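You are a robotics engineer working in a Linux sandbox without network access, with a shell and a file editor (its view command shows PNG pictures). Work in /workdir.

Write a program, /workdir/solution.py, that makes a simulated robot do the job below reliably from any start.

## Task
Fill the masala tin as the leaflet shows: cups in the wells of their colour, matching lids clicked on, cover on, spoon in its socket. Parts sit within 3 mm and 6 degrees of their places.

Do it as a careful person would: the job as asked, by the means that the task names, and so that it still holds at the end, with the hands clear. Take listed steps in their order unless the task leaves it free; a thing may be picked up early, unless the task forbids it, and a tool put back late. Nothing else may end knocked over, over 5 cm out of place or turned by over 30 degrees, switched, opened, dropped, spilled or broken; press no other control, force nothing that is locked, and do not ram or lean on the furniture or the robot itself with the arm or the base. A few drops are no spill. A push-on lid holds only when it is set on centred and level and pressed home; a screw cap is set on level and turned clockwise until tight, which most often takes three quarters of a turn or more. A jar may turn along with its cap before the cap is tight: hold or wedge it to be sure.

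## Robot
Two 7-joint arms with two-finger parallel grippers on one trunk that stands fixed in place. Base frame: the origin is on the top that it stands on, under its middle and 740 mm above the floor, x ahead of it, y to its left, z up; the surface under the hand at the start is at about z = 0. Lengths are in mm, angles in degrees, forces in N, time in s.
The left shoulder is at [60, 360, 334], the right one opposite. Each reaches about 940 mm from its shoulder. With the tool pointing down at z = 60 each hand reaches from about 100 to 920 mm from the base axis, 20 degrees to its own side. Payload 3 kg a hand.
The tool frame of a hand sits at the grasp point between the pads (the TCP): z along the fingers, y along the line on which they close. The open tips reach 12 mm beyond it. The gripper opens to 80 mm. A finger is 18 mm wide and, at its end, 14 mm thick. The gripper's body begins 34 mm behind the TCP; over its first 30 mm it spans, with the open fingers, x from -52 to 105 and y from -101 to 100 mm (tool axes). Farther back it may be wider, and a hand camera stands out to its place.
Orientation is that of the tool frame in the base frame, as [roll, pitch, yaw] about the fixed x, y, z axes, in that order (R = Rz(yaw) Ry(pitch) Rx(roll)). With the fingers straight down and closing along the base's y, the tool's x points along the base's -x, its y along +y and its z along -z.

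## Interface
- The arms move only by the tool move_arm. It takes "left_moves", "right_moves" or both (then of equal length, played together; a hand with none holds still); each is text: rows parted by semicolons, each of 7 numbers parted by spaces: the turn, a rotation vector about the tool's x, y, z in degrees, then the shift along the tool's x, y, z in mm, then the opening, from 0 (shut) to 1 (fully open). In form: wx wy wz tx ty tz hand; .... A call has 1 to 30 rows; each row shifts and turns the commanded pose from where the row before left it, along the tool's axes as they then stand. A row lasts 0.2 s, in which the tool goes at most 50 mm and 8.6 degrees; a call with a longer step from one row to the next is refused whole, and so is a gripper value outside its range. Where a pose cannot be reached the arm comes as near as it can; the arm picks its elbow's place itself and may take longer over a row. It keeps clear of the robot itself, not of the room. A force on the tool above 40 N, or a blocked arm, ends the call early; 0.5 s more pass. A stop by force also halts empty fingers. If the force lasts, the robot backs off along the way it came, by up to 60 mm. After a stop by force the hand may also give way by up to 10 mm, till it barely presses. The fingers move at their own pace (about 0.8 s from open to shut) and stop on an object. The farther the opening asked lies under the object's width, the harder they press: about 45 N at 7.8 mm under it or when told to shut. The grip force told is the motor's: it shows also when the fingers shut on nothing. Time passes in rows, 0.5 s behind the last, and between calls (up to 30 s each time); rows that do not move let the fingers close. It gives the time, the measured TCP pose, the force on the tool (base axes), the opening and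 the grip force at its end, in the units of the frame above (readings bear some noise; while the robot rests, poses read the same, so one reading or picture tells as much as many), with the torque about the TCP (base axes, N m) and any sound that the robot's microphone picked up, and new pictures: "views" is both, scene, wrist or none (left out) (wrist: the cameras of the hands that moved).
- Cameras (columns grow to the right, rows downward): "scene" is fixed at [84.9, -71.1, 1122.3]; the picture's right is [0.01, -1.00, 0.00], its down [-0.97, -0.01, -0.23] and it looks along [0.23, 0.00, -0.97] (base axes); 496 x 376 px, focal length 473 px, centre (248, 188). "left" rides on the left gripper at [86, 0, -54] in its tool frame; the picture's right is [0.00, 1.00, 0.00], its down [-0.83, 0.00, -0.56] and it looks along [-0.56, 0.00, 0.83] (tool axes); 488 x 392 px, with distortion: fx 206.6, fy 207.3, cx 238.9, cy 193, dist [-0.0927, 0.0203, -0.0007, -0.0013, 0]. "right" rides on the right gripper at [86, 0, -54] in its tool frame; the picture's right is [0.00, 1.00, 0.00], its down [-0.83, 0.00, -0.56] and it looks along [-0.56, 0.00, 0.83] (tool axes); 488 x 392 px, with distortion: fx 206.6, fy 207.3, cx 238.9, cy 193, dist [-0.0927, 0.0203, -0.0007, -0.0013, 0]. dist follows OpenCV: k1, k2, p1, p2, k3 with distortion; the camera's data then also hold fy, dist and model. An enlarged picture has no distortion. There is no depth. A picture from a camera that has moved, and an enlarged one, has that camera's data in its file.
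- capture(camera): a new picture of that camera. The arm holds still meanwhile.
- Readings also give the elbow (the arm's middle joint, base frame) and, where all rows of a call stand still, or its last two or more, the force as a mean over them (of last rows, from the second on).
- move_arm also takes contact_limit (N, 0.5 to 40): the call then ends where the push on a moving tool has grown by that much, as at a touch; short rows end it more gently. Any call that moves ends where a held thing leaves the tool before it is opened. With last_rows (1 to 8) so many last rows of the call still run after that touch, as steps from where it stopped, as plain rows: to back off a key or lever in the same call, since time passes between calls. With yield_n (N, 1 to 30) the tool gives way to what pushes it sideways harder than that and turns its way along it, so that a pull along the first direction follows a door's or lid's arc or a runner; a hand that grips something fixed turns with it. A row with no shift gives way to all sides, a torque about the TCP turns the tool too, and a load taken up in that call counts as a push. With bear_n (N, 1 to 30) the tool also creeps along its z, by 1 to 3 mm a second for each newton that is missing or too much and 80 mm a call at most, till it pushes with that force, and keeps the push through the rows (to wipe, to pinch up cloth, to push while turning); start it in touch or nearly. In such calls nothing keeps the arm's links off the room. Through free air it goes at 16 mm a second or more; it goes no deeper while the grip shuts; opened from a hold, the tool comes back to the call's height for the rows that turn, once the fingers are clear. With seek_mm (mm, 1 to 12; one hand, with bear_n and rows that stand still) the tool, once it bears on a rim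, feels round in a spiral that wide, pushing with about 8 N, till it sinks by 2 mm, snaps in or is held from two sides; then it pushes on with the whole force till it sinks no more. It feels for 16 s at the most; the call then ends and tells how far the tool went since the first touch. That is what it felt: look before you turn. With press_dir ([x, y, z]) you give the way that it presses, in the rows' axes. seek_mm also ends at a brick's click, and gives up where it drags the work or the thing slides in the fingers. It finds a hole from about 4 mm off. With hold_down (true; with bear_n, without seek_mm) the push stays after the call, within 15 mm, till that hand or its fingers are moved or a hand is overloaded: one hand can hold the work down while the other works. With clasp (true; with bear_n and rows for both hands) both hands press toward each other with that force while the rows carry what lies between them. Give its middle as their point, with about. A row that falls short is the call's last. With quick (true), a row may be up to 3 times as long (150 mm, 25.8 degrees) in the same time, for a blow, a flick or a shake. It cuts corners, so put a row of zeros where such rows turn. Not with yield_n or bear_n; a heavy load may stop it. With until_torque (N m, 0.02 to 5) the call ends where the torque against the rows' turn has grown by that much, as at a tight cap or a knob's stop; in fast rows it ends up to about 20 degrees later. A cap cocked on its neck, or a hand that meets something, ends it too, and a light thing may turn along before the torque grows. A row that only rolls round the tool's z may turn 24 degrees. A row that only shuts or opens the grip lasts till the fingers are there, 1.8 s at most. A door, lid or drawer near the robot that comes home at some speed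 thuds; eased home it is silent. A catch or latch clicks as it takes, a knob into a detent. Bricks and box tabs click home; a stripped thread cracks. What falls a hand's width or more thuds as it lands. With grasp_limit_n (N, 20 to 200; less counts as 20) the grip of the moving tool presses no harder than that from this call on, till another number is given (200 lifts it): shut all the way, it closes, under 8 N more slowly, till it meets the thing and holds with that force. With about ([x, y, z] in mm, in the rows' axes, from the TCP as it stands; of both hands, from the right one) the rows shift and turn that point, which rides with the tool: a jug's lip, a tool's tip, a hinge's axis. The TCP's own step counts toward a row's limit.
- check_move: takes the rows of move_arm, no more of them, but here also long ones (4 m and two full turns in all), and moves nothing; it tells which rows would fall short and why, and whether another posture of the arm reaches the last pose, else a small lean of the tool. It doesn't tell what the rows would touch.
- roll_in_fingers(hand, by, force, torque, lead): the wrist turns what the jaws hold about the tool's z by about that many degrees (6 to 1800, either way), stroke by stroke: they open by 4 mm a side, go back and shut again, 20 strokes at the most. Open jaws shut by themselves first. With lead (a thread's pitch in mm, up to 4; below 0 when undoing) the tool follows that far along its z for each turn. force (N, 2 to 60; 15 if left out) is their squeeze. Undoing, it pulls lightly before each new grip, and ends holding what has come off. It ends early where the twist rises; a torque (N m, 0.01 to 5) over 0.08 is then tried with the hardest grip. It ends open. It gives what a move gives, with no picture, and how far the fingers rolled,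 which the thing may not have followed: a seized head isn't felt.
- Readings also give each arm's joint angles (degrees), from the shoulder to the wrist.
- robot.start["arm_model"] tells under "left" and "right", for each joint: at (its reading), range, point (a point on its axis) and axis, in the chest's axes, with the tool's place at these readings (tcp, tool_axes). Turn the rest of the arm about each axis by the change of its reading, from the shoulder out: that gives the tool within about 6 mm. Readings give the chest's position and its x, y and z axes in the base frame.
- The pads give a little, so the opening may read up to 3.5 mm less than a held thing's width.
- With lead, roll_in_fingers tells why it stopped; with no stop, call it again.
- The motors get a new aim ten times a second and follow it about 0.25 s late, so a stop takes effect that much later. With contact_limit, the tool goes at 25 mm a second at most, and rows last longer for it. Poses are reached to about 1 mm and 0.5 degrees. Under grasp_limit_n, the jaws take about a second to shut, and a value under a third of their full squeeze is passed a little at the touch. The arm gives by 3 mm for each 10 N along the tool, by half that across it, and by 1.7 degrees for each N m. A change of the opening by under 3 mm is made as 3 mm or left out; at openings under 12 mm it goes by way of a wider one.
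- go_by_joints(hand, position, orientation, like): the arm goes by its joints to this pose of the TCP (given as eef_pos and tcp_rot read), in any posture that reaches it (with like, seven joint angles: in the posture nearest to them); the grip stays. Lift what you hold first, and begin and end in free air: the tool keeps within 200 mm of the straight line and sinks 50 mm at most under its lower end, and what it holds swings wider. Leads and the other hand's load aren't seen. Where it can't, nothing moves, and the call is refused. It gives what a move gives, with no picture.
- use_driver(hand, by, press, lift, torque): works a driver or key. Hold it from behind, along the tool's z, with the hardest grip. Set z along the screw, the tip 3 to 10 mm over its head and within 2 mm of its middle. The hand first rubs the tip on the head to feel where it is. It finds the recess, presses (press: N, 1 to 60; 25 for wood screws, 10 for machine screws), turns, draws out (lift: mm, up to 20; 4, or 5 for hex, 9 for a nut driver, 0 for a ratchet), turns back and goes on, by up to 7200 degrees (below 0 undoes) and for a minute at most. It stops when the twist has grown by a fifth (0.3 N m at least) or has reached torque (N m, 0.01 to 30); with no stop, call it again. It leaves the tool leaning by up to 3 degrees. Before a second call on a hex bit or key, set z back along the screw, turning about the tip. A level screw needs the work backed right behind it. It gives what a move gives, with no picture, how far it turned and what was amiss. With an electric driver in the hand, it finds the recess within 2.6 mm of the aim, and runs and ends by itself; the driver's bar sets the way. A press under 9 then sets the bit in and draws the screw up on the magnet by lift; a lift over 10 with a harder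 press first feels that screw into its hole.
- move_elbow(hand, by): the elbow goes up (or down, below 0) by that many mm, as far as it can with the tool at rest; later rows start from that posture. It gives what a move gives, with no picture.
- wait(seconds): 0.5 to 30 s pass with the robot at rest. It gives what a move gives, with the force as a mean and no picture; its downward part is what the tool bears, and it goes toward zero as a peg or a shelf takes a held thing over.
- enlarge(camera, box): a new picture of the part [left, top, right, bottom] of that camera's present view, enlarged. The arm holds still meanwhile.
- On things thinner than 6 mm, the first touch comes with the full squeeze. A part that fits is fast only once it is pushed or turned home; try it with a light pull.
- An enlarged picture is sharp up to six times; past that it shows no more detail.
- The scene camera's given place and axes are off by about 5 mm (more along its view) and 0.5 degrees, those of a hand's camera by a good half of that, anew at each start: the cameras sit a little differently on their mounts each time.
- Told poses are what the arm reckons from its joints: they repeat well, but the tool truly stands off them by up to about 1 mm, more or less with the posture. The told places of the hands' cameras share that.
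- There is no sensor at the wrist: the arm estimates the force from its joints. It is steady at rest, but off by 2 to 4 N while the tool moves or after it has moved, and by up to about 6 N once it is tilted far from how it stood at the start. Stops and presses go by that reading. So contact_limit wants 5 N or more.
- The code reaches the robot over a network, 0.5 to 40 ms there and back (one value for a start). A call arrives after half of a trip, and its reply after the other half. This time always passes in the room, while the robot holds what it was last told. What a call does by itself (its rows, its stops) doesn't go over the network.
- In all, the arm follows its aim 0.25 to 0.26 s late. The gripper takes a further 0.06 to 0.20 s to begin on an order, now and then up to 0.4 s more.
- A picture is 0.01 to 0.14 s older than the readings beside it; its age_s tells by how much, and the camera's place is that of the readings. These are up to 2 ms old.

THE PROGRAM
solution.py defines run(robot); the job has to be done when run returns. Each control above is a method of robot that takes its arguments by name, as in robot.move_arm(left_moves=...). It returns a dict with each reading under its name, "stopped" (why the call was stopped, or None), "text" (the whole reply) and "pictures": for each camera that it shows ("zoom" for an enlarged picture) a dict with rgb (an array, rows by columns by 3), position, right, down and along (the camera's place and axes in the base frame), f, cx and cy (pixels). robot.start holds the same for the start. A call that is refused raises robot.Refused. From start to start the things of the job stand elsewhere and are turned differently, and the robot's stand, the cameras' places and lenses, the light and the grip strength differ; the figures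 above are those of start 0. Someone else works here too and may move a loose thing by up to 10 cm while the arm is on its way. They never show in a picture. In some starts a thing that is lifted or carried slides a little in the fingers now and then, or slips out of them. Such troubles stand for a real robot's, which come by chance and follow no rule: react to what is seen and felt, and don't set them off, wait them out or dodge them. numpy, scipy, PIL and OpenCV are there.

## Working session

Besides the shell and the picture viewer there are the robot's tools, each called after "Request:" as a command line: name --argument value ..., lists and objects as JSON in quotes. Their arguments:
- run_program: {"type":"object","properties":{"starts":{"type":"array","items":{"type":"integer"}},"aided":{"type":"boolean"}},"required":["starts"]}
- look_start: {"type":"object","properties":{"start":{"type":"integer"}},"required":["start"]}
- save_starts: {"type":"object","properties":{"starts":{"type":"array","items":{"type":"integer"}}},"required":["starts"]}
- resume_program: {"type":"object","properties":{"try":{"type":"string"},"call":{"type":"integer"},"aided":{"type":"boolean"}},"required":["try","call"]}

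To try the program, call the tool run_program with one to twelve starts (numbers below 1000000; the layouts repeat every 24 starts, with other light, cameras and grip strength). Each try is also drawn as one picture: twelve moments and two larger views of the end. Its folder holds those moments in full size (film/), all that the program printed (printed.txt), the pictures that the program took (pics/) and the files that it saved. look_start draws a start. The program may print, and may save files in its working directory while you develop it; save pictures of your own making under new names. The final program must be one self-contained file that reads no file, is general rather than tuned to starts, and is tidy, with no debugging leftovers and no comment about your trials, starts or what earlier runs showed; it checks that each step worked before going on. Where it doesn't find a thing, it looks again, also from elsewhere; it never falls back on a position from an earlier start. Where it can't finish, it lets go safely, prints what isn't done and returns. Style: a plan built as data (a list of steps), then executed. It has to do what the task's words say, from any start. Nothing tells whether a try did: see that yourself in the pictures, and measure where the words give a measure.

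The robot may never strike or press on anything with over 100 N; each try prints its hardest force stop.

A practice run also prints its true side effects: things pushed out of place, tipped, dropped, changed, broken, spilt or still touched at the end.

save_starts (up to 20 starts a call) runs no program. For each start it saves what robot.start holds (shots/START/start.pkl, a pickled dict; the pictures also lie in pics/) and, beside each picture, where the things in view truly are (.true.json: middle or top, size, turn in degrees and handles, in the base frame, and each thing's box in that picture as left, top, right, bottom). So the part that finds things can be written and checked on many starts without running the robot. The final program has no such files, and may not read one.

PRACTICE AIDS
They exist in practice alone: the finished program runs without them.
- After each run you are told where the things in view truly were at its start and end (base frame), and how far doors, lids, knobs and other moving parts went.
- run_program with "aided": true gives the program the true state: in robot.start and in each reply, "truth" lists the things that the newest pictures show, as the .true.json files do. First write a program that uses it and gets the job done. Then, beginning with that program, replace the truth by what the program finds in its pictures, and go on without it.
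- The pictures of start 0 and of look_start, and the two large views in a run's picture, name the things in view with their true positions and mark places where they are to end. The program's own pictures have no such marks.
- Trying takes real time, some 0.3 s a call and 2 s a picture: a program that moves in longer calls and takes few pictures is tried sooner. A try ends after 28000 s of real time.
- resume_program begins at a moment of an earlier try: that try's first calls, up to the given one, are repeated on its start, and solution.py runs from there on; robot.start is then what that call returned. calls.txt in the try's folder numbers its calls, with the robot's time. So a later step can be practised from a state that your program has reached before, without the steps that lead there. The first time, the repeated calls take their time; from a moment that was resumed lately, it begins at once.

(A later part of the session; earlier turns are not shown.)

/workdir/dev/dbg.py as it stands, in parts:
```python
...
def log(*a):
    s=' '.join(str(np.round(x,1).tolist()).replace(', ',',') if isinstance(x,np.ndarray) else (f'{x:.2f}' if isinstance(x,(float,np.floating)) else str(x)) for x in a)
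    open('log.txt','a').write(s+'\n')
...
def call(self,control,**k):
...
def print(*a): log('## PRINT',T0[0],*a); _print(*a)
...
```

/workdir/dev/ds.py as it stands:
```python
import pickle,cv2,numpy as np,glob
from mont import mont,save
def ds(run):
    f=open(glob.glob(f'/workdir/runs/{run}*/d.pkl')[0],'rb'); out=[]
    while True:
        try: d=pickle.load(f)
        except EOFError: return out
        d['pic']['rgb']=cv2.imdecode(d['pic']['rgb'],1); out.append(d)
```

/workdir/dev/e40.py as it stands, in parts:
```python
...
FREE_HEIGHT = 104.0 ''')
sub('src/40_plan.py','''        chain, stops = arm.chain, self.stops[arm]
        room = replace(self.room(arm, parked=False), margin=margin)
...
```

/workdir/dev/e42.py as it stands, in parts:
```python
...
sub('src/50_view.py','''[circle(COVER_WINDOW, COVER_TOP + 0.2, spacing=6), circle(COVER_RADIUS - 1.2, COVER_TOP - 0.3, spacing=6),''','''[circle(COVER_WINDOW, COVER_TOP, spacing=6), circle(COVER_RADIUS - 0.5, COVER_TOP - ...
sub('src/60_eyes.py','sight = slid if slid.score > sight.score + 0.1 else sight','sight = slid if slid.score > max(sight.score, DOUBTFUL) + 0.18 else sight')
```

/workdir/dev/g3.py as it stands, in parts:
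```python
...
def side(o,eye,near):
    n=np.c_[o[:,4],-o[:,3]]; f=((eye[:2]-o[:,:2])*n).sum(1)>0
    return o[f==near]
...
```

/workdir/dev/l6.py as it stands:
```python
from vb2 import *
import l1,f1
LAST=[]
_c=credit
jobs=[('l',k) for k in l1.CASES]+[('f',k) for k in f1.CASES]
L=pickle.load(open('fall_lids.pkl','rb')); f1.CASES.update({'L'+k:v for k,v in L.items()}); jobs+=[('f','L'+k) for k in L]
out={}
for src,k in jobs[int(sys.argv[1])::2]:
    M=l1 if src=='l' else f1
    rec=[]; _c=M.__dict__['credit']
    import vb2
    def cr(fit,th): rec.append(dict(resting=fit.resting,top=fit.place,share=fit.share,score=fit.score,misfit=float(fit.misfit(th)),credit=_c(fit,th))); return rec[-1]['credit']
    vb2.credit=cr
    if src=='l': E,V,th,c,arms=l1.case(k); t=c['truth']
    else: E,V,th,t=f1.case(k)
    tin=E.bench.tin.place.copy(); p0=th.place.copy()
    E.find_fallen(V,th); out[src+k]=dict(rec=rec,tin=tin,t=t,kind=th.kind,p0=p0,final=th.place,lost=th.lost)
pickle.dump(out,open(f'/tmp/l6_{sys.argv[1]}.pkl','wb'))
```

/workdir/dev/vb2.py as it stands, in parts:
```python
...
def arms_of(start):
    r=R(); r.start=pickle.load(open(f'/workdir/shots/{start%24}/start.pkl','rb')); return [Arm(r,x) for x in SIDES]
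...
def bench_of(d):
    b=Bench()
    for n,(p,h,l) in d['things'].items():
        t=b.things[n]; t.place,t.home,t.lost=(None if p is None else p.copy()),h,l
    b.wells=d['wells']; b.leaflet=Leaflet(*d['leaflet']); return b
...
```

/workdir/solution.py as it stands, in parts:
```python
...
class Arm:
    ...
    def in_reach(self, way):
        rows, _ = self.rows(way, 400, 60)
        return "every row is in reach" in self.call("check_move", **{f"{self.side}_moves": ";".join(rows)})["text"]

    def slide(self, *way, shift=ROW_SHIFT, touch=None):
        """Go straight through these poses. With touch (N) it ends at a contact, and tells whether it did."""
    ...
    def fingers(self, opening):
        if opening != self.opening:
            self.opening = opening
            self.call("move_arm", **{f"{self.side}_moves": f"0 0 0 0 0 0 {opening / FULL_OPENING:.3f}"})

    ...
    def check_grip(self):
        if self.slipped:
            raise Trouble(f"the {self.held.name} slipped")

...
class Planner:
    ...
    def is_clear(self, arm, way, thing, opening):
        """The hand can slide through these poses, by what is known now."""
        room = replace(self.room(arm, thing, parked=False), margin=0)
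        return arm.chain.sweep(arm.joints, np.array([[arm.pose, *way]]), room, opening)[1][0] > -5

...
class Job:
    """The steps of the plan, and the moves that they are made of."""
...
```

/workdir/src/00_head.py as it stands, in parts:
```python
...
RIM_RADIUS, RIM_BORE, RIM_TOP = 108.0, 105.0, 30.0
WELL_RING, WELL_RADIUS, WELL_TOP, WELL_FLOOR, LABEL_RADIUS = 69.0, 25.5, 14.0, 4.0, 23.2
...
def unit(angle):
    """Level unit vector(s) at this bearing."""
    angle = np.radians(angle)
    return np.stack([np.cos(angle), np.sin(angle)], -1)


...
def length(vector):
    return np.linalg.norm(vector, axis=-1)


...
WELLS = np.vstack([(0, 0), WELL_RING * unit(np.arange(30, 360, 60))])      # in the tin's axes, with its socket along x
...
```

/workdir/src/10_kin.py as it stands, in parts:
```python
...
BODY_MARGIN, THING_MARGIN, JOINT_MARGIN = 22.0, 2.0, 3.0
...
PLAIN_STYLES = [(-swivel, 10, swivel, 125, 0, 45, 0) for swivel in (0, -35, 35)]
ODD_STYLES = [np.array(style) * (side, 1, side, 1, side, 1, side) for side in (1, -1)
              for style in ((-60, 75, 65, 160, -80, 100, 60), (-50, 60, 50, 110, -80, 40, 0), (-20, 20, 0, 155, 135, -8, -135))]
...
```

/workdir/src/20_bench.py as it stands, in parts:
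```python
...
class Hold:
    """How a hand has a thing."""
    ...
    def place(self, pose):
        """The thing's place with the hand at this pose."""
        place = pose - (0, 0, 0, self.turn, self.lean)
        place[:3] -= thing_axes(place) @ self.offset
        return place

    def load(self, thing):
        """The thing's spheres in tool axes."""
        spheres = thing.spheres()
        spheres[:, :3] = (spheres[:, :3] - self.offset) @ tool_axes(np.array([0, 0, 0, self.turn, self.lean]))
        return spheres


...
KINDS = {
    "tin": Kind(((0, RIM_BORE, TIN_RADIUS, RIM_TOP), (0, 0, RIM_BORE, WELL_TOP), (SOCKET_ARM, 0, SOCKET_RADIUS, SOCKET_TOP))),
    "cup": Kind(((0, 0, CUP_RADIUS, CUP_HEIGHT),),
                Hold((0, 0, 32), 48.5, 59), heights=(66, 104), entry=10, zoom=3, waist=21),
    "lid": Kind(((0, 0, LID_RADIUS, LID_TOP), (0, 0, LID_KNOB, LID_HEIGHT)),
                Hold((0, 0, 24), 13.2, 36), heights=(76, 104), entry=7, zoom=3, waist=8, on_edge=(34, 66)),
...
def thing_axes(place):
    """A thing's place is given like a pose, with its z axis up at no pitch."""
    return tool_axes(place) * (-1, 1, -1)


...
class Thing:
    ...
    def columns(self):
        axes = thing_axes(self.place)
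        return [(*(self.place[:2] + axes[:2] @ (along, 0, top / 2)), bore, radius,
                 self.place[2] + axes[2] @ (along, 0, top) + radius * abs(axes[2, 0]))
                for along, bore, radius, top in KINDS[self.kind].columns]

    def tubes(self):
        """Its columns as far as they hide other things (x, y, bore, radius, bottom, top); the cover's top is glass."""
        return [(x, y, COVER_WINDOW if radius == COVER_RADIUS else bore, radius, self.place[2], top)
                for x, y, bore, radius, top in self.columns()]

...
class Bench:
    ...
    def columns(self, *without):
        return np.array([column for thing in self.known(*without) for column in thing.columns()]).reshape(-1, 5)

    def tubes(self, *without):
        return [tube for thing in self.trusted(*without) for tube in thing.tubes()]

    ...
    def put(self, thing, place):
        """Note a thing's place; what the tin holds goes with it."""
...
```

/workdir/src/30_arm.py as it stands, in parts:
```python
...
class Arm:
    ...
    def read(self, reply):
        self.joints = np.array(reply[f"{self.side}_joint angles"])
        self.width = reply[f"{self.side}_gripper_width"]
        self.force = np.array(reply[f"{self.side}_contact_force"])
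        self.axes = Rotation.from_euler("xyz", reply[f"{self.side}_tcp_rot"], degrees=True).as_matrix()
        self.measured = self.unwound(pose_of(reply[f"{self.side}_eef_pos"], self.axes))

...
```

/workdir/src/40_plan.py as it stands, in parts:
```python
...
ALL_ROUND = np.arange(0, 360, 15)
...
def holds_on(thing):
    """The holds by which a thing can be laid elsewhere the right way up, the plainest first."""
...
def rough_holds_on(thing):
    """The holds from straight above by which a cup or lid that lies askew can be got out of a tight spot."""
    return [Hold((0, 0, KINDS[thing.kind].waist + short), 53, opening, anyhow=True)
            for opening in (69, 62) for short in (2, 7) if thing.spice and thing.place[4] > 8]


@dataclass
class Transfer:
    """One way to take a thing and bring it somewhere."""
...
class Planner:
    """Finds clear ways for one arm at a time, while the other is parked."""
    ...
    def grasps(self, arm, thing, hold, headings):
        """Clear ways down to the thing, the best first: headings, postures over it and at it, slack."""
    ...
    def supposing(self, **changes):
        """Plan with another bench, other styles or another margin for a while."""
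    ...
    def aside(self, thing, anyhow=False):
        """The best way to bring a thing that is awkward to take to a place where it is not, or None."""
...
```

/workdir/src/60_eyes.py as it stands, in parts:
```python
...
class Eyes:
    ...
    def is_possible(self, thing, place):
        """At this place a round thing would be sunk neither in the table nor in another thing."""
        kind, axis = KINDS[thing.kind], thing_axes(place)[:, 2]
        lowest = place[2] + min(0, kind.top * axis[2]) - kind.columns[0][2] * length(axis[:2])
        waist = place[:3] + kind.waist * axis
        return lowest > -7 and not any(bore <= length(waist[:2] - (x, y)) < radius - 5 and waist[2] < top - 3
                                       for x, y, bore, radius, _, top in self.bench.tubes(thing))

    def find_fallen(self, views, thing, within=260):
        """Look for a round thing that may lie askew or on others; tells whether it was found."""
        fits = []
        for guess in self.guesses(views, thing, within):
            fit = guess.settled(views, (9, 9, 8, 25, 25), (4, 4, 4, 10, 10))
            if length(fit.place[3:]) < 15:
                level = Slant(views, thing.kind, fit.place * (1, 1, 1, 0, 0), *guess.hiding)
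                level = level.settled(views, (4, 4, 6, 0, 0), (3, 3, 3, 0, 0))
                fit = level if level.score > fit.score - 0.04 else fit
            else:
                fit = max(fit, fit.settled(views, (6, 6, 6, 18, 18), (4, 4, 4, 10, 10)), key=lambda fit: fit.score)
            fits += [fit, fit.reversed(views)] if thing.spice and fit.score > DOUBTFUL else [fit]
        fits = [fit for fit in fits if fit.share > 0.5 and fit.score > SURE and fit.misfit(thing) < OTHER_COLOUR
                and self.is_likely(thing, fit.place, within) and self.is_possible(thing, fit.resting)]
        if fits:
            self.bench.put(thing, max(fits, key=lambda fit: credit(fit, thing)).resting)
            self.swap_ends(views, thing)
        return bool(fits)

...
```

```bash
cd /workdir/dev; free -g | head -2; python3 - <<'E'
s=open('l6.py').read()
s=s.replace("lost=th.lost)\npickle.dump","lost=th.lost); f1.LAST.clear()\n    pickle.dump")
open('l6.py','w').write(s)
E
mkdir -p /tmp/srcsnap; (nohup python3 l6.py 0 >/tmp/l6_0.txt 2>&1 &) ; (nohup python3 l6.py 1 >/tmp/l6_1.txt 2>&1 &); sleep 20; cd /workdir; cat dev/drop.py; cat src/30_arm.py
```

```text
               total        used        free      shared  buff/cache   available
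Mem:               3           0           3           0           0           3

# ==== practice only: let things fall on purpose
DONE=set(); RNG=[]; P_DROP={'cup':.6,'lid':.6,'cover':.7,'spoon':0}
_slide=Arm.slide
def slide(self,*way,**k):
    t=self.held
    if t is not None and len(way)==2 and not k and t.name not in DONE and length(way[-1][:2]-JOB[0].bench.tin.place[:2])<140:
        if not RNG: RNG.append(np.random.default_rng(int(abs(self.robot.start['left_eef_pos'][0]*1000+self.robot.start['pictures']['scene']['position'][0]*977))))
        rng=RNG[0]; DONE.add(t.name)
        if rng.random()<P_DROP[t.kind]:
            rows,poses=self.rows(way,ROW_SHIFT,ROW_TURN)
            d=length(poses[:,:2]-poses[-1,:2]); i=int(np.abs(d-rng.uniform(15,200)).argmin())
            rows=rows[:i+1]+[' '.join(r.split()[:6]+[f'{(self.width+14)/80:.3f}']) for r in (rows[i+1:]+['0 0 0 0 0 0 0']*2)[:2]]
            for f in range(0,len(rows),30): self.call('move_arm',**{f'{self.side}_moves':';'.join(rows[f:f+30])})
            self.take_stock(); self.opening=1; self.fingers(0); log('## DROP',t.name,poses[i],'d',d[i]); self.check_grip()
    return _slide(self,*way,**k)
Arm.slide=slide
# -------------------------------------------------------------------- one arm

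ROW_SHIFT, ROW_TURN, MOST_ROWS = 45.0, 7.5, 30


class Arm:
    """An arm's readings, the pose that it was last told, and its moves."""

    def __init__(self, robot, side):
        self.robot, self.side = robot, side
        self.chain = Chain(robot.start["arm_model"][side], np.array(robot.start["chest position"]))
        self.mount = np.zeros(3)     # how its camera truly sits against its told place
        self.opening = FULL_OPENING
        self.held = self.hold = None
        self.snapped = False
        self.way_out = None          # while the hand is down among the things: where it goes back to
        self.pose = np.zeros(5)
        self.read(robot.start)
        self.take_stock()

    def read(self, reply):
        self.joints = np.array(reply[f"{self.side}_joint angles"])
        self.width = reply[f"{self.side}_gripper_width"]
        self.force = np.array(reply[f"{self.side}_contact_force"])
        self.axes = Rotation.from_euler("xyz", reply[f"{self.side}_tcp_rot"], degrees=True).as_matrix()
        self.measured = self.unwound(pose_of(reply[f"{self.side}_eef_pos"], self.axes))

    def take_stock(self):
        """After a stop the next rows begin where the arm stands."""
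        self.pose, self.told_axes = self.measured.copy(), self.axes

    def call(self, control, **arguments):
        try:
            reply = getattr(self.robot, control)(**arguments)
        except self.robot.Refused as refusal:
            raise Refusal(f"the {self.side} arm refused: {refusal}") from refusal
        if f"{self.side}_eef_pos" in reply:
            self.read(reply)
        self.snapped |= "heard: snap" in reply["text"]
        return reply

    def unwound(self, poses):
        """The poses with whole turns added, so that the first has about the hand's heading."""
        return poses + (0, 0, 0, 360 * np.round((self.pose[3] - np.atleast_2d(poses)[0, 3]) / 360), 0)

    def rows(self, way, shift, turn):
        """Rows from the told pose through the poses of the way, with the pose after each."""
        askew = Rotation.from_matrix(tool_axes(self.pose).T @ self.told_axes).as_rotvec(degrees=True)
        squaring = np.linspace(1, 0, int(length(askew) / turn + 0.9) + 1)
        poses = [self.pose] * len(squaring)
        for goal in way:
            change = goal - poses[-1]
            count = int(max(length(change[:3]) / shift, np.abs(change[3:]).sum() / turn)) + 1
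            poses += list(poses[-1] + np.outer(np.arange(1, count + 1) / count, change))
        poses = np.array(poses)
        axes = tool_axes(poses)
        axes[:len(squaring)] = axes[0] @ Rotation.from_rotvec(np.outer(squaring, askew), degrees=True).as_matrix()
        turns = Rotation.from_matrix(np.swapaxes(axes[:-1], 1, 2) @ axes[1:]).as_rotvec(degrees=True)
        shifts = np.einsum("ni,nij->nj", np.diff(poses[:, :3], axis=0), axes[:-1])
        rows = np.column_stack([turns, shifts, np.full(len(turns), self.opening / FULL_OPENING)])
        return [" ".join(f"{value:.3f}" for value in row) for row in rows], poses[1:]

    def in_reach(self, way):
        rows, _ = self.rows(way, 400, 60)
        return "every row is in reach" in self.call("check_move", **{f"{self.side}_moves": ";".join(rows)})["text"]

    def slide(self, *way, shift=ROW_SHIFT, touch=None):
        """Go straight through these poses. With touch (N) it ends at a contact, and tells whether it did."""
        rows, poses = self.rows(way, shift, ROW_TURN)
        options = {} if touch is None else {"contact_limit": touch}
        for first in range(0, len(rows), MOST_ROWS):
            start, self.pose = self.pose, poses[first:first + MOST_ROWS][-1]
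            self.told_axes = tool_axes(self.pose)
            reply = self.call("move_arm", **{f"{self.side}_moves": ";".join(rows[first:first + MOST_ROWS])}, **options)
            short = "out of reach" in reply["text"] and length(self.measured - self.pose) > 4
            held_up = reply["stopped"] or (short and "out of reach")
            if "on the row's line" in reply["text"]:
                leg = self.pose - start
                self.pose = start + leg * ((self.measured - start)[:3] @ leg[:3]) / (leg[:3] @ leg[:3])
            elif held_up:
                self.take_stock()
            self.check_grip()
            if reply["stopped"] and touch is not None:
                return True
            if held_up:
                raise Trouble(f"the {self.side} arm was held up: {held_up}")
        return False

    def withdraw(self):
        way_out, self.way_out = self.way_out, None
        if way_out is not None:
            self.slide(way_out, shift=20)

    def settle(self, pose):
        """Make up for how far the hand lags behind this pose, which it was told."""
        self.take_stock()
        self.slide(pose)

    def swing(self, goal):
        """Go to this posture by the joints, in as few calls as the robot takes; where it takes none, slide."""
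        path = list(np.linspace(self.joints, goal, int(np.abs(goal - self.joints).max() / 12) + 2)[1:])
        while path:
            count = len(path)
            while count and not (self.chain.is_direct(self.joints, path[count - 1]) and self.go_by_joints(path[count - 1])):
                count = count * 2 // 3
            if not count:
                tool = self.chain.forward(path[0][None])[0]
                self.slide(self.unwound(pose_of(tool[:3, 3], tool[:3, :3])))
            del path[:count or 1]

    def go_by_joints(self, joints):
        tool = self.chain.forward(joints[None])[0]
        try:
            reply = self.call("go_by_joints", hand=self.side, position=tool[:3, 3].tolist(), like=joints.tolist(),
                              orientation=Rotation.from_matrix(tool[:3, :3]).as_euler("xyz", degrees=True).tolist())
        except Refusal:
            return False
        self.take_stock()
        if reply["stopped"] or length(self.measured[:3] - tool[:3, 3]) > 6:
            raise Trouble(f"the {self.side} arm was held up: {reply['stopped'] or 'out of reach'}")
        return True

    def fingers(self, opening):
        if opening != self.opening:
            self.opening = opening
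            self.call("move_arm", **{f"{self.side}_moves": f"0 0 0 0 0 0 {opening / FULL_OPENING:.3f}"})

    def grip(self, thing, place, hold):
        """Shut the fingers on the thing at this place; tells whether they met something of its width."""
        opening = self.opening
        self.fingers(0)
        if not hold.fits(self.width, 3):
            self.fingers(opening)
            return False
        self.held, self.hold, self.way_out = thing, hold.between(place, self.measured), None
        self.hold.offset[1] = 0
        return True

    @property
    def slipped(self):
        return self.held is not None and not self.hold.fits(self.width, 5)

    def check_grip(self):
        if self.slipped:
            raise Trouble(f"the {self.held.name} slipped")

    def press(self, *forces, seek=None):
        """Push straight down, harder and harder till something snaps, and ease off; seek (mm) feels round for the seat."""
        def bear(force, rows, **options):
            options[f"{self.side}_moves"] = ";".join([f"0 0 0 0 0 0 {self.opening / FULL_OPENING:.3f}"] * rows)
            self.call("move_arm", bear_n=force, press_dir=(-self.told_axes[2]).tolist(), **options)

        for force in forces:
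            if seek:
                bear(force, 2, seek_mm=seek)
            else:
                bear(force, 8)
            if self.snapped:
                break
        if self.force[2] > 6:
            bear(2, 4)
        self.take_stock()
        self.check_grip()
```

```bash
cd /workdir; python3 - <<'E'
p='src/60_eyes.py'; s=open(p).read()
old=s[s.index("        kind, axis = KINDS[thing.kind], thing_axes(place)[:, 2]\n        lowest"):s.index("    def find_fallen")]
new='''        kind, axis, tin = KINDS[thing.kind], thing_axes(place)[:, 2], self.bench.tin
        lowest = place[2] + min(0, kind.top * axis[2]) - kind.columns[0][2] * length(axis[:2])
        waist = place[:3] + kind.waist * axis
        on_tin = ((waist - tin.place[:3]) @ thing_axes(tin.place))[:2]
        if length(on_tin) < RIM_BORE and not tin.lost:
            lowest -= np.interp(length(WELLS - on_tin).min(), (0, 30), (WELL_FLOOR, WELL_TOP))
        return lowest > -7 and not any(bore <= length(waist[:2] - (x, y)) < radius - 5 and waist[2] < top - 3
                                       for x, y, bore, radius, _, top in self.bench.tubes(thing))

'''
open(p,'w').write(s.replace(old,new))
E
ls runs | tail -22; tail -30 runs/063_start238/printed.txt | cut -c1-200 | uniq -c; cat dev/dbg.py | head -70
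```

```text
062_start197
062_start205
062_start217
062_start41
063_start228
063_start229
063_start230
063_start231
063_start232
063_start233
063_start234
063_start235
063_start236
063_start237
063_start238
063_start239
064_start228
064_start233
064_start234
064_start236
064_start238
064_start239
      1 mustard cup into its well: the mustard cup slipped
      9 mustard cup into its well: not found: mustard cup
      1 Not done: mustard cup into its well; fennel lid onto its cup; chilli lid onto its cup; turmeric lid onto its cup; masala lid onto its cup; coriander lid onto its cup; cumin lid onto its cup; mustard l


# ==== debug wrapper
import pickle, time, traceback
def log(*a):
    s=' '.join(str(np.round(x,1).tolist()).replace(', ',',') if isinstance(x,np.ndarray) else (f'{x:.2f}' if isinstance(x,(float,np.floating)) else str(x)) for x in a)
    open('log.txt','a').write(s+'\n')
def extra(r): return [l for l in r['text'].split('\n') if not l.startswith(('t:','left_','right_','chest','left joints','right joints','pictures','stops so far'))]
TRUTH={}; SEEN=[]; JOB=[]; NPIC=[0]; T0=[0]
NAME={'masala tin base':'tin','masala tin cover':'cover','spice spoon':'spoon'}
def true_place(n):
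    t=TRUTH.get(n)
    if t is None or n not in SEEN: return None
    c=np.array(t['centre'][:2])
    if n=='tin': return np.r_[c-14.5*unit(t['yaw']),0,t['yaw'],0]
    return np.r_[c,t['foot_top_z'][0],t['yaw'],t['tilt']]
def err(t):
    p=true_place(t.name)
    if p is None or t.place is None: return '?'
    q=t.place[:3].copy()
    if t.kind=='spoon': q=q+thing_axes(t.place)@(12.5,0,0); return f"{np.round(q-TRUTH['spoon']['centre'],1)} tilt {p[4]} yaw {p[3]}"
    return f'{np.round(q-p[:3],1)} tilt {p[4]:.0f}'
_call=Arm.call
def call(self,control,**k):
    try: r=_call(self,control,**k)
    except Refusal as e: log('   refused' if control=='go_by_joints' else '##  REFUSED',control,str(e)[-40:],np.array(k.get('position',0))); raise
    T0[0]=r.get('t',T0[0])
    if 'truth' in r and r.get('pictures'):
        t=r['truth']; t=t['things'] if isinstance(t,dict) else t
        TRUTH.update({NAME.get(x['name'],x['name']):x for x in t}); SEEN[:]=[NAME.get(x['name'],x['name']) for x in t]
    if control in('move_arm','go_by_joints'):
        log('     ',self.side[0],control[:4],r['t'],self.measured,'F',self.force,'w',self.width,{a:b for a,b in k.items() if a in('contact_limit','bear_n','seek_mm')} or '',extra(r) or '')
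    if control=='check_move' and 'every row is in reach' not in r['text']: log('## check',r['text'][:300].replace('\n',' | '))
    if control in('capture','enlarge'): self.pic=list(r['pictures'].values())[0]
    return r
Arm.call=call
_look=Eyes.look
def look(self,arm,box=None):
    v=_look(self,arm,box); q=dict(arm.pic); q['rgb']=cv2.imencode('.png',q['rgb'])[1]; b=self.bench
    with open('d.pkl','ab') as f: pickle.dump(dict(n=NPIC[0],t=T0[0],tag=STEP[0],zoom=box is not None,side=arm.side,pose=arm.measured,axes=arm.axes,width=arm.width,joints=[a.joints for a in self.arms],pic=q,spheres=v.spheres,cast=v.cast,mounts=[a.mount for a in self.arms],truth=dict(TRUTH),seen=list(SEEN),held=arm.held and arm.held.name,hold=arm.hold and (arm.hold.offset,arm.hold.turn,arm.hold.lean),things={n:(None if t.place is None else t.place.copy(),t.home,t.lost) for n,t in b.things.items()},wells=b.wells,leaflet=(b.leaflet.foot,b.leaflet.along,b.leaflet.half)),f)
    log('      pic',NPIC[0]); NPIC[0]+=1
    return v
Eyes.look=look
STEP=['']
def wrapm(cls,name,after=None,before=None):
    f=getattr(cls,name)
    def g(self,*a,**k):
        pre=before(self,*a) if before else None
        t0=time.process_time(); r=f(self,*a,**k)
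        if after: after(self,r,pre,time.process_time()-t0,*a)
        return r
    setattr(cls,name,g)
LAST=[]
_refine=Sight.refine
def refine(self,spread): r=_refine(self,spread); LAST.append(self); del LAST[:-3]; return r
Sight.refine=refine
wrapm(Eyes,'find',lambda s,r,pre,dt,*a: log('#  find',r,f'{dt:.0f}s',[f'{t.name}:'+('LOST' if t.lost else f'{t.place[:3].round()} {err(t)}' if len(pre)<4 else err(t)[:-7]) for t in pre]),lambda s,*a:s.bench.lost())
wrapm(Eyes,'calibrate',lambda s,r,pre,dt,v: log('#  calib',len(v),[a.mount.round(1).tolist() for a in s.arms],s.bench.tin.place,err(s.bench.tin)))
wrapm(Eyes,'read_wells',lambda s,r,pre,dt,v: log('#  wells',s.bench.tin.place,true_place('tin'),{k:int(round(bearing(w))) for k,w in s.bench.wells.items()},s.bench.leaflet))
wrapm(Eyes,'confirm',lambda s,r,pre,dt,v,t,*a: log('   ' if r else '## ','confirm',t.name,r,LAST[-1].score,LAST[-1].misfit(t),'by',(LAST[-1].place-pre)[:4],'err',err(t)),lambda s,v,t,*a:t.place.copy())
wrapm(Eyes,'in_hand',lambda s,r,pre,dt,v,arm: log("## SLID" if r or abs(arm.held.place-pre)[[2,4]].max()>3 else "   ","in hand",r,[round(x.score,2) for x in LAST[-3:]],(arm.held.place-pre),'err',err(arm.held)),lambda s,v,arm:arm.held.place.copy())
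wrapm(Eyes,'find_fallen',lambda s,r,pre,dt,v,t: log('## fallen',t.name,r,len(v),f'{dt:.0f}s',t.place,'true',TRUTH.get(t.name) and (TRUTH[t.name]['centre'],TRUTH[t.name]['foot_top_z'],TRUTH[t.name]['tilt'],t.name in SEEN)))
wrapm(Job,'take',None,lambda s,t,tr: log('#  take',t.name,tr.arm.side,t.place,'lean',tr.hold.lean,'turn',tr.hold.turn,'h',tr.heading,'merit',tr.merit,'to',tr.way[-1]))
for _n in ('lower_in','stand_in'): wrapm(Job,_n,lambda s,r,pre,dt,arm,goal: log('#  lower',r,'dz',(arm.measured-goal)[2],'dxy',(arm.measured-goal)[:2],'snap',arm.snapped))
wrapm(Job,'is_home',lambda s,r,pre,dt,v,t: log('#  ' if r else '## ','is_home',t.name,r,LAST[-1].score,(LAST[-1].place-t.place)[:2],'err',err(t)))
for _n in ('homeward','aside','is_handy','put_away'): wrapm(Planner,_n,lambda s,r,pre,dt,*a,_n=_n: dt>6 and log('   plan',_n,f'{dt:.0f}s',r is not None))
_attempt=attempt
def attempt(job,title,step,*a):
    STEP[0]=title; log('# STEP',title,T0[0]); JOB[:]=[job]
    return _attempt(job,title,step,*a)
```

```bash
cd /workdir/dev; cat > l8.py <<'E'
from vb2 import *
import vb2,l1
arms=arms_of(238); c=l1.CASES['238_masala']; b=bench_of(c['near'][-1]); P=Planner(arms,b)
for a in arms: a.joints=P.parked[a].copy()
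for n,t in list(b.things.items()):
    t.lost=False
    if t.kind=='cup' and t.spice!='mustard': t.home=True
    if t.kind in('lid','spoon'): t.place=None
b.put(b.tin,b.tin.place); th=b.things['mustard cup']; print([a.chain.base for a in arms],b.tin.place,b.things['cover'].place)
LE=eval(sys.argv[1])
def rough(thing): return [Hold((0,0,KINDS[thing.kind].waist+short),53,opening,lean=lean,anyhow=True) for lean in LE for opening,short in((69,2),(62,7))]
for xy in eval(sys.argv[2]):
    out=[]
    for h in (0,45,90,225):
        th.place=np.r_[np.array(xy)-21*unit(h),24.5,h,90.]
        def can(holds): 
            for odd in (0,1):
                with P.supposing(styles=PLAIN_STYLES+ODD_STYLES*odd,margin=BODY_MARGIN-10*odd):
                    for hold in holds:
                        for a in arms:
                            if P.grasps(a,th,hold,h+(ALL_ROUND if hold.anyhow else np.array([0,180]))): return f'{a.side[0]}{hold.lean:.0f}{"o"*odd}'
            return '-'
        out.append(can(holds_on(th))+'/'+can(rough_holds_on(th))+'/'+can(rough(th)))
    print(xy,out,flush=True)
E
timeout 500 python3 l8.py "(20,40,-20,-40)" "[(54,178),(60,220),(100,200),(130,240),(170,300),(190,360),(20,100),(0,200),(60,60),(100,520)]"; python3 - <<'E'
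import pickle
print([len(pickle.load(open(f'/tmp/l6_{i}.pkl','rb'))) for i in (0,1)])
E
```

```text
[array([ 60., 360.]), array([  60., -360.])] [ 343.3 -160.9    0.   268.7    0. ] [ 427.8 -494.3    0.     0.     0. ]
(54, 178) ['-/-/r20', '-/-/r20', '-/-/r20', 'r75o/-/r20']
(60, 220) ['-/-/l40o', '-/-/l40o', '-/-/l40o', 'l-55o/-/l40o']
(100, 200) ['l-40o/-/l40', '-/-/l40', '-/-/l40', 'l75o/-/l40']
(130, 240) ['l-40o/-/l40o', '-/-/l40o', '-/-/l40o', '-/-/l40o']
(170, 300) ['l-40o/-/-', '-/-/-', '-/-/-', '-/-/-']
(190, 360) ['l-40/-/-', 'l-40o/-/-', '-/-/-', '-/-/-']
(20, 100) ['-/r0o/r20', 'l75o/r0o/r20', 'r75o/r0o/r20', '-/r0o/r20']
(0, 200) ['-/r0o/l40', '-/r0o/l40', '-/r0o/l40', 'l65o/r0o/l40']
(60, 60) ['-/-/l40', 'r65/-/l40', '-/-/l40', '-/-/l40']
(100, 520) ['l-40o/-/l40', 'l-55/-/l40', '-/-/l40', '-/-/l40']
[3, 2]
```

```bash
cd /workdir; python3 - <<'E'
p='src/40_plan.py'; s=open(p).read()
old=s[s.index('    """The holds from straight above by which'):s.index("@dataclass\nclass Transfer")]
new='''    """The holds at any heading by which a cup or lid that lies askew can be got out of a tight spot."""
    return [Hold((0, 0, KINDS[thing.kind].waist + short), 53, opening, lean=lean, anyhow=True)
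            for lean in (0, 20, 40) for opening in (69, 62) for short in (2, 7) if thing.spice and thing.place[4] > 8]


'''
open(p,'w').write(s.replace(old,new))
E
cd dev; cat > l9.py <<'E'
exec(open('l8.py').read().split('LE=')[0])
for xy in eval(sys.argv[1]):
    th.place=np.r_[np.array(xy)-21*unit(45),24.5,45,90.]; t0=time.time(); tr=P.aside(th,True)
    print(xy,tr and (tr.arm.side,tr.hold.lean,tr.hold.opening,tr.heading,round(tr.merit),tr.way[-1]),f'{time.time()-t0:.0f}s',flush=True)
E
timeout 500 python3 l9.py "[(54,178),(60,220),(100,200),(130,240),(170,300),(0,200),(60,60),(100,520)]"
```

```text
[array([ 60., 360.]), array([  60., -360.])] [ 343.3 -160.9    0.   268.7    0. ] [ 427.8 -494.3    0.     0.     0. ]
(54, 178) ('right', 20, 69, np.float64(315.0), 28, array([350.,  46.,  23., 315.,  20.])) 1s
(60, 220) ('left', 40, 69, np.float64(300.0), -11, array([200.,  46.,  23., 315.,  40.])) 6s
(100, 200) ('right', 40, 69, np.float64(330.0), 8, array([290., 106.,  23., 315.,  40.])) 4s
(130, 240) ('left', 40, 69, np.float64(270.0), -11, array([230.,  76.,  23., 270.,  40.])) 7s
(170, 300) None 3s
(0, 200) ('right', 20, 69, np.float64(300.0), 26, array([200.,  46.,  23., 225.,  20.])) 4s
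(60, 60) ('right', 40, 69, np.float64(390.0), 7, array([290.,  46.,  28., 405.,  40.])) 3s
(100, 520) None 4s
```

```bash
cd /workdir; cat dev/mk.sh; cat > dev/drop3.py <<'E'

# ==== practice only: tip a cup out of the fingers where it was taken, near the robot
DONE=set()
_take=Job.take
def take(self,t,tr):
    at=t.place.copy(); way=_take(self,t,tr); arm=tr.arm
    if t.kind=='cup' and t.name not in DONE and len(DONE)<3 and not t.overturned and min(length(at[:2]-a.chain.base) for a in self.arms)<330:
        for d in (40,-40,25):
            p=arm.pose+(0,0,25,0,d)
            if self.planner.is_clear(arm,[p],t,arm.opening) and arm.in_reach([p]):
                DONE.add(t.name); arm.slide(p,touch=10)
                arm.call('move_arm',**{f'{arm.side}_moves':'0 0 0 0 0 0 0.9;0 0 0 0 0 0 0.9'}); arm.opening=72; arm.fingers(0); log('## DROP',t.name,p); arm.check_grip()
    return way
Job.take=take
E
dev/mk.sh dev/dbg.py; python3 -c "import ast;ast.parse(open('solution.py').read())"; python3 - <<'E'
import pickle
print([len(pickle.load(open(f'/tmp/l6_{i}.pkl','rb'))) for i in (0,1)])
E
```

```text
#!/bin/bash
cd /workdir; cat src/[0-9]*.py "$@" > solution.py; python3 -m pyflakes solution.py 2>/dev/null | head; python3 -c "import solution"; rm -rf __pycache__
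[5, 5]
```

Request:
run_program --starts '[238,239]' --aided true

```text
start 238: the program ran to its end; ended at 803 s after 565 calls; force stops 0; side effects: none; picture: runs/065_start238/film.png
truly, at the start (base frame, mm): masala tin base middle [343.0, -175.0, 18.0], turned -91.0 degrees; masala cup middle [307.0, 288.0, 21.0], turned -64.0 degrees; turmeric cup middle [571.0, 173.0, 21.0], turned 155.0 degrees; chilli cup middle [121.0, 27.0, 21.0], turned 119.0 degrees; fennel cup middle [456.0, 64.0, 21.0], turned -30.0 degrees; mustard cup middle [88.0, 222.0, 21.0], turned 178.0 degrees; cumin cup middle [503.0, -42.0, 21.0], turned -8.0 degrees; coriander cup middle [359.0, 47.0, 21.0], turned 53.0 degrees; masala tin cover middle [428.0, -493.0, 43.0], turned -15.0 degrees; spice spoon middle [550.0, -167.0, 6.0], turned -138.0 degrees; masala lid middle [224.0, -435.0, 12.0], turned 152.0 degrees; turmeric lid middle [169.0, -161.0, 12.0], turned 70.0 degrees; chilli lid middle [348.0, 166.0, 12.0], turned -19.0 degrees; fennel lid middle [173.0, -277.0, 12.0], turned 155.0 degrees; mustard lid middle [418.0, 268.0, 12.0], turned 130.0 degrees; cumin lid middle [150.0, -642.0, 12.0], turned 123.0 degrees
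truly, at the end (base frame, mm): masala tin base middle [343.0, -175.0, 18.0], turned -91.0 degrees; masala cup middle [344.0, -162.0, 25.0], turned 98.0 degrees; turmeric cup middle [413.0, -161.0, 25.0], turned -131.0 degrees; chilli cup middle [376.0, -221.0, 25.0], turned -169.0 degrees; fennel cup middle [308.0, -220.0, 25.0], turned -61.0 degrees; mustard cup middle [275.0, -160.0, 25.0], turned -78.0 degrees; cumin cup middle [312.0, -100.0, 25.0], turned 51.0 degrees; coriander cup middle [379.0, -103.0, 25.0], turned 35.0 degrees; masala tin cover middle [344.0, -161.0, 59.0], turned -16.0 degrees; spice spoon middle [340.0, -293.0, 57.0], turned -91.0 degrees; masala lid middle [344.0, -162.0, 52.0], turned 169.0 degrees; turmeric lid middle [413.0, -161.0, 52.0], turned 68.0 degrees; chilli lid middle [376.0, -221.0, 52.0], turned -18.0 degrees; fennel lid middle [308.0, -220.0, 52.0], turned 153.0 degrees; mustard lid middle [275.0, -160.0, 52.0], turned 143.0 degrees; cumin lid middle [312.0, -100.0, 52.0], turned 103.0 degrees
cumin lid onto its cup: the cumin lid slipped
mustard lid onto its cup: the mustard lid slipped
The masala tin is filled and closed.

start 239: the program ran to its end; ended at 1068 s after 673 calls; force stops 1, the hardest at 40 N; side effects: none; picture: runs/065_start239/film.png
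truly, at the start (base frame, mm): masala tin base middle [370.0, -226.0, 18.0], turned -89.0 degrees; masala cup middle [553.0, -80.0, 21.0], turned 22.0 degrees; turmeric cup middle [566.0, 62.0, 21.0], turned -79.0 degrees; chilli cup middle [129.0, 193.0, 21.0], turned 116.0 degrees; fennel cup middle [330.0, -33.0, 21.0], turned -78.0 degrees; mustard cup middle [435.0, -10.0, 21.0], turned 84.0 degrees; cumin cup middle [445.0, 286.0, 21.0], turned -84.0 degrees; coriander cup middle [445.0, 81.0, 21.0], turned 81.0 degrees; masala tin cover middle [479.0, -579.0, 43.0], turned -174.0 degrees; spice spoon middle [532.0, -291.0, 6.0], turned -143.0 degrees; masala lid middle [179.0, -324.0, 12.0], turned -55.0 degrees; turmeric lid middle [279.0, 111.0, 12.0], turned -102.0 degrees; chilli lid middle [180.0, 0.0, 12.0], turned -58.0 degrees; fennel lid middle [273.0, -525.0, 12.0], turned 134.0 degrees; mustard lid middle [449.0, 164.0, 12.0], turned -99.0 degrees; cumin lid middle [270.0, -431.0, 12.0], turned -72.0 degrees
truly, at the end (base frame, mm): masala tin base middle [370.0, -226.0, 18.0], turned -89.0 degrees; masala cup middle [371.0, -212.0, 25.0], turned 23.0 degrees; turmeric cup middle [439.0, -209.0, 25.0], turned -168.0 degrees; chilli cup middle [406.0, -269.0, 25.0], turned 155.0 degrees; fennel cup middle [336.0, -270.0, 25.0], turned 79.0 degrees; mustard cup middle [301.0, -212.0, 25.0], turned 32.0 degrees; cumin cup middle [333.0, -152.0, 25.0], turned -69.0 degrees; coriander cup middle [403.0, -152.0, 25.0], turned 52.0 degrees; masala tin cover middle [371.0, -210.0, 59.0], turned -173.0 degrees; spice spoon middle [373.0, -342.0, 57.0], turned -90.0 degrees; masala lid middle [371.0, -212.0, 52.0], turned -55.0 degrees; turmeric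 lid middle [439.0, -209.0, 52.0], turned -101.0 degrees; chilli lid middle [406.0, -269.0, 52.0], turned -58.0 degrees; fennel lid middle [336.0, -270.0, 52.0], turned 119.0 degrees; mustard lid middle [301.0, -212.0, 52.0], turned -98.0 degrees; cumin lid middle [333.0, -152.0, 52.0], turned -71.0 degrees
fennel cup into its well: the fennel cup slipped
fennel cup into its well: not where it was: fennel cup
chilli cup into its well: the chilli cup slipped
chilli cup into its well: the chilli cup isn't where it was
chilli cup into its well: the chilli cup slipped
The masala tin is filled and closed.
```

```bash
cd /workdir; for s in 238 239; do echo == $s; grep -n '^##' runs/065_start$s/log.txt | cut -c1-230; done; grep -n -i -B6 -A4 'force\b.*N\|overload\|stopped' runs/065_start239/log.txt | grep -n -i -B5 -A3 '40' | head -40 | cut -c1-240;  python3 - <<'E'
import pickle
print([len(pickle.load(open(f'/tmp/l6_{i}.pkl','rb'))) for i in (0,1)])
E
```

```text
== 238
495:## PRINT 530.40 cumin lid onto its cup: the cumin lid slipped
506:## fallen cumin lid True 4 12s [149.9,-642.3,-0.0,0.0,0.0] true ([150.0, -642.0, 12.0], [0.0, 24.0], 0, True)
570:## PRINT 633.30 mustard lid onto its cup: the mustard lid slipped
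581:## fallen mustard lid True 4 10s [362.9,141.6,-0.0,0.0,0.0] true ([363.0, 141.0, 12.0], [0.0, 24.0], 0, True)
713:## PRINT 802.90 The masala tin is filled and closed.
== 239
110:## PRINT 133.10 fennel cup into its well: the fennel cup slipped
123:## fallen fennel cup True 4 21s [395.0,-43.3,23.3,104.3,87.7] true ([388.0, -25.0, 24.0], [-10.0, 59.0], 90, True)
132:## fallen fennel cup True 4 22s [394.8,-44.4,24.7,105.5,89.6] true ([388.0, -25.0, 24.0], [-10.0, 59.0], 90, True)
180:##  confirm fennel cup False 0.20 0.17 by [4.5,-7.3,0.0,0.0] err [-1.7 15.9  0. ] tilt 0
181:## PRINT 269.60 fennel cup into its well: not where it was: fennel cup
193:## fallen fennel cup True 4 24s [471.5,-55.5,-0.0,0.0,0.0] true ([471.0, -55.0, 21.0], [0.0, 42.0], 0, True)
261:## PRINT 383.30 chilli cup into its well: the chilli cup slipped
272:## fallen chilli cup True 4 22s [415.8,-43.9,-0.0,0.0,0.0] true ([415.0, -45.0, 21.0], [0.0, 42.0], 0, True)
283:##  confirm chilli cup False 0.02 0.73 by [-4.2,-0.4,0.0,0.0] err [-49.5 -58.7   0. ] tilt 0
284:## PRINT 433.50 chilli cup into its well: the chilli cup isn't where it was
295:## fallen chilli cup True 4 22s [466.8,12.8,-0.0,0.0,0.0] true ([465.0, 12.0, 21.0], [0.0, 42.0], 0, True)
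312:## PRINT 488.90 chilli cup into its well: the chilli cup slipped
323:## fallen chilli cup True 4 23s [467.2,-4.3,-0.0,0.0,0.0] true ([467.0, -4.0, 21.0], [0.0, 42.0], 0, True)
852:## PRINT 1068.40 The masala tin is filled and closed.
3-55-      r move 79.90 [527.6,-280.7,14.8,291.2,-0.2] F [-0.2,0.7,0.8] w 10.20  
4-56-      r move 81.10 [527.5,-281.1,78.8,291.2,-0.2] F [2.7,1.4,-1.7] w 10.20  
5-57-      r move 84.20 [586.7,172.2,77.5,315.5,-0.3] F [0.0,1.2,-1.0] w 10.20  
6-58-      r move 86.90 [587.0,172.3,25.7,315.4,-0.3] F [0.2,1.4,-0.7] w 10.20 {'contact_limit': 8.0} 
7-59:      r move 90.20 [587.7,172.7,15.2,315.4,-0.3] F [1.9,0.4,-0.3] w 10.20 {'contact_limit': 6} ["stopped in row 14 (right hand): the force on the tool changed by as much as was asked; the commanded pose now lies on the row's line, as f
8:60-      r move 91.10 [587.3,172.2,15.1,315.4,-0.3] F [2.2,0.7,-0.6] w 19.40  
9:61-      r move 92.60 [586.8,172.0,103.5,315.4,-0.3] F [-1.4,1.5,-2.0] w 19.40  
10-62-# STEP masala cup into its well 92.60
11-63-#  take masala cup right [554.0,-78.2,0.0,0.0,0.0] lean 0.00 turn 0.00 h 45.00 merit 42.06 to [369.8,-211.6,36.0,46.0,0.0]
12---
13-79-      pic 21
14-80-    in hand False [0.81, 0.69, 0.65] [-1.2,-1.5,1.9,0.0,0.8] err [-0.5 -0.6  2.2] tilt 0
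15-81-    confirm tin True 0.77 0.00 by [0.5,0.0,0.0,-0.1] err [ 0.6 -0.1  0. ] tilt 0
16:82-      r move 107.60 [370.7,-210.0,98.4,405.9,-0.9] F [2.6,1.7,-2.0] w 48.60  
17:83-      r move 110.30 [370.9,-210.4,47.4,406.0,-0.9] F [0.7,1.4,0.8] w 48.60 {'contact_limit': 8.0} 
18:84-      r move 111.10 [371.3,-209.8,47.3,405.9,-0.7] F [0.2,1.6,0.6] w 48.60  
19:85:      r move 113.10 [371.1,-210.3,35.4,405.9,-0.7] F [0.3,0.6,-0.6] w 48.60 {'contact_limit': 8.0} ["stopped in row 6 (right hand): the force on the tool changed by as much as was asked; the commanded pose now lies on the row's line, 
20-86-#  lower True dz 1.97 dxy [-0.1,0.1] snap False
21:87-      r move 114.00 [371.2,-210.3,35.3,405.9,-0.7] F [0.3,0.0,-0.7] w 58.80  
22:88-      r move 115.30 [370.4,-210.4,104.2,405.9,-0.7] F [0.5,-1.0,-1.0] w 58.80  
23-89-      pic 22
24---
25-103-      l move 127.50 [330.9,-33.8,61.8,255.0,0.0] F [0.2,2.1,2.1] w 59.20 {'contact_limit': 8.0} 
--
29-107-      l move 130.70 [330.5,-35.4,32.3,255.0,0.0] F [2.0,1.0,1.9] w 49.00  
30-108-      l move 131.80 [330.8,-33.2,97.6,255.1,-0.0] F [0.3,-1.0,1.0] w 49.00  
31-109:      l move 133.10 [335.0,-188.6,97.9,255.6,0.3] F [1.3,0.7,0.3] w 2.00  ['stopped in row 4 (left hand): the held thing left the tool; the commanded pose is now the measured one']
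32-110-## PRINT 133.10 fennel cup into its well: the fennel cup slipped
33-111-      l move 134.20 [334.9,-188.6,149.6,255.7,0.5] F [-0.2,-0.5,1.0] w 0.00  
34:112-      r move 135.30 [340.2,-500.4,599.6,335.1,0.0] F [0.6,0.4,-0.5] w 79.60  
35-113-      l go_b 137.80 [538.2,301.5,473.1,336.6,0.3] F [0.2,0.4,-0.3] w 0.00  
36---
37-143-    confirm mustard cup True 0.83 0.19 by [0.5,-0.2,0.0,0.0] err [3.  0.5 0. ] tilt 0
38:144-      r move 223.40 [438.0,-8.7,31.7,1110.0,0.1] F [1.7,1.3,0.2] w 58.80 {'contact_limit': 8.0} 
39-145-      r move 224.80 [438.1,-8.7,31.7,1110.0,0.1] F [1.8,1.6,0.2] w 49.00  
40-146-      r move 225.90 [437.0,-9.3,97.2,1110.0,0.2] F [2.5,0.2,-2.8] w 49.00  
41-147-      r move 227.20 [289.7,-8.2,97.4,1125.0,0.0] F [2.0,1.7,0.5] w 49.00  
--
49-165-    confirm fennel cup True 0.76 0.44 by [0.0,-0.4,0.0,0.0] err [  5.3 -20.5  34.7] tilt 90
50-166-      l move 250.90 [383.7,-24.9,29.2,285.2,-15.1] F [1.1,1.2,0.5] w 59.50 {'contact_limit': 8.0} 
[48, 50]
```

```bash
cd /workdir; grep -n 'stopped in' runs/065_start239/log.txt | grep -v 'as much as was asked\|left the tool' | cut -c1-330; sed -n '160,182p' runs/065_start239/log.txt | cut -c1-200; sed -n '273,285p' runs/065_start239/log.txt | cut -c1-260
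```

```text
465:      l move 644.30 [299.4,-213.4,36.3,541.4,-0.5] F [0.1,0.6,2.9] w 49.00 {'contact_limit': 8.0} ['stopped in row 6 (left hand): the force on the tool passed its limit at 40 N (the readings are from after the stop); the commanded pose is now the measured one']
    confirm fennel cup True 0.75 0.34 by [-4.3,-1.7,0.0,0.0] err [  5.3 -20.1  34.7] tilt 90
    confirm mustard cup True 0.82 0.10 by [-3.6,-2.8,0.0,0.0] err [-1.  -1.5  0. ] tilt 0
      l move 246.70 [379.5,-5.9,103.8,285.2,-15.1] F [0.9,0.5,1.1] w 59.50  
      l move 249.10 [381.9,-16.8,58.2,285.2,-15.1] F [0.5,0.8,0.3] w 59.50 {'contact_limit': 8.0} 
      pic 39
    confirm fennel cup True 0.76 0.44 by [0.0,-0.4,0.0,0.0] err [  5.3 -20.5  34.7] tilt 90
      l move 250.90 [383.7,-24.9,29.2,285.2,-15.1] F [1.1,1.2,0.5] w 59.50 {'contact_limit': 8.0} 
      l move 252.30 [383.7,-24.9,29.3,285.2,-15.1] F [1.2,1.2,0.9] w 47.90  
      l move 253.20 [384.0,-24.9,71.0,285.2,-15.1] F [0.9,0.6,-1.2] w 47.90  
      l move 256.10 [469.6,-31.2,87.6,269.9,44.6] F [-0.7,-0.3,-2.9] w 47.90  
      l move 258.40 [469.3,-31.7,46.5,269.8,44.4] F [0.0,-0.4,-0.5] w 47.90 {'contact_limit': 8.0} 
      l move 262.10 [469.3,-31.7,32.8,269.9,44.5] F [-1.1,-0.2,-0.3] w 47.90 {'contact_limit': 6} ["stopped in row 15 (left hand): the force on the tool changed by as much as was asked; the commanded 
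      l move 263.00 [469.3,-31.7,32.7,269.9,44.5] F [-0.8,-0.2,-0.8] w 56.80  
      l move 264.30 [470.5,-31.9,103.8,269.7,44.4] F [-1.0,0.7,-1.5] w 56.80  
#  take fennel cup left [469.3,-39.1,0.0,270.1,0.0] lean 0.00 turn 0.00 h 270.11 merit 49.65 to [336.8,-271.9,36.0,255.9,0.0]
      l move 266.00 [470.2,-31.9,104.0,269.9,44.5] F [-1.0,0.7,-1.5] w 59.80  
      l go_b 268.10 [380.0,-40.0,300.3,239.8,0.0] F [0.6,-0.1,1.3] w 59.80  
      l go_b 269.60 [469.5,-38.4,107.7,270.2,0.1] F [-0.5,0.4,0.4] w 59.80  
      pic 40
      pic 41
##  confirm fennel cup False 0.20 0.17 by [4.5,-7.3,0.0,0.0] err [-1.7 15.9  0. ] tilt 0
## PRINT 269.60 fennel cup into its well: not where it was: fennel cup
      r move 270.80 [340.1,-499.9,599.9,1055.0,-0.2] F [1.8,2.5,-2.7] w 79.90  
#  take chilli cup right [415.8,-43.9,-0.0,0.0,0.0] lean 0.00 turn 0.00 h 90.00 merit 46.81 to [405.4,-270.6,36.0,136.1,0.0]
      r move 425.90 [383.1,-110.4,169.8,1730.2,-0.2] F [1.7,0.0,-2.4] w 58.80  
      r go_b 430.20 [416.2,-43.9,108.2,1890.1,-0.0] F [0.6,-0.8,-1.2] w 58.80  
      pic 62
      pic 63
    confirm chilli cup True 0.69 0.16 by [-0.4,-2.8,0.0,0.0] err [ 0.5 -1.7  0. ] tilt 0
    confirm mustard cup True 0.78 0.11 by [-0.8,2.9,0.0,0.0] err [-1.9  1.4  0. ] tilt 0
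      r move 431.20 [415.2,-46.6,108.3,1890.0,0.0] F [1.2,-0.6,-1.9] w 58.80  
      r move 433.50 [415.2,-46.4,61.4,1890.0,0.0] F [1.5,1.2,0.4] w 58.80 {'contact_limit': 8.0} 
      pic 64
##  confirm chilli cup False 0.02 0.73 by [-4.2,-0.4,0.0,0.0] err [-49.5 -58.7   0. ] tilt 0
## PRINT 433.50 chilli cup into its well: the chilli cup isn't where it was
      r move 434.70 [415.2,-46.7,107.4,1890.0,0.0] F [0.4,1.5,-2.4] w 58.80  
```

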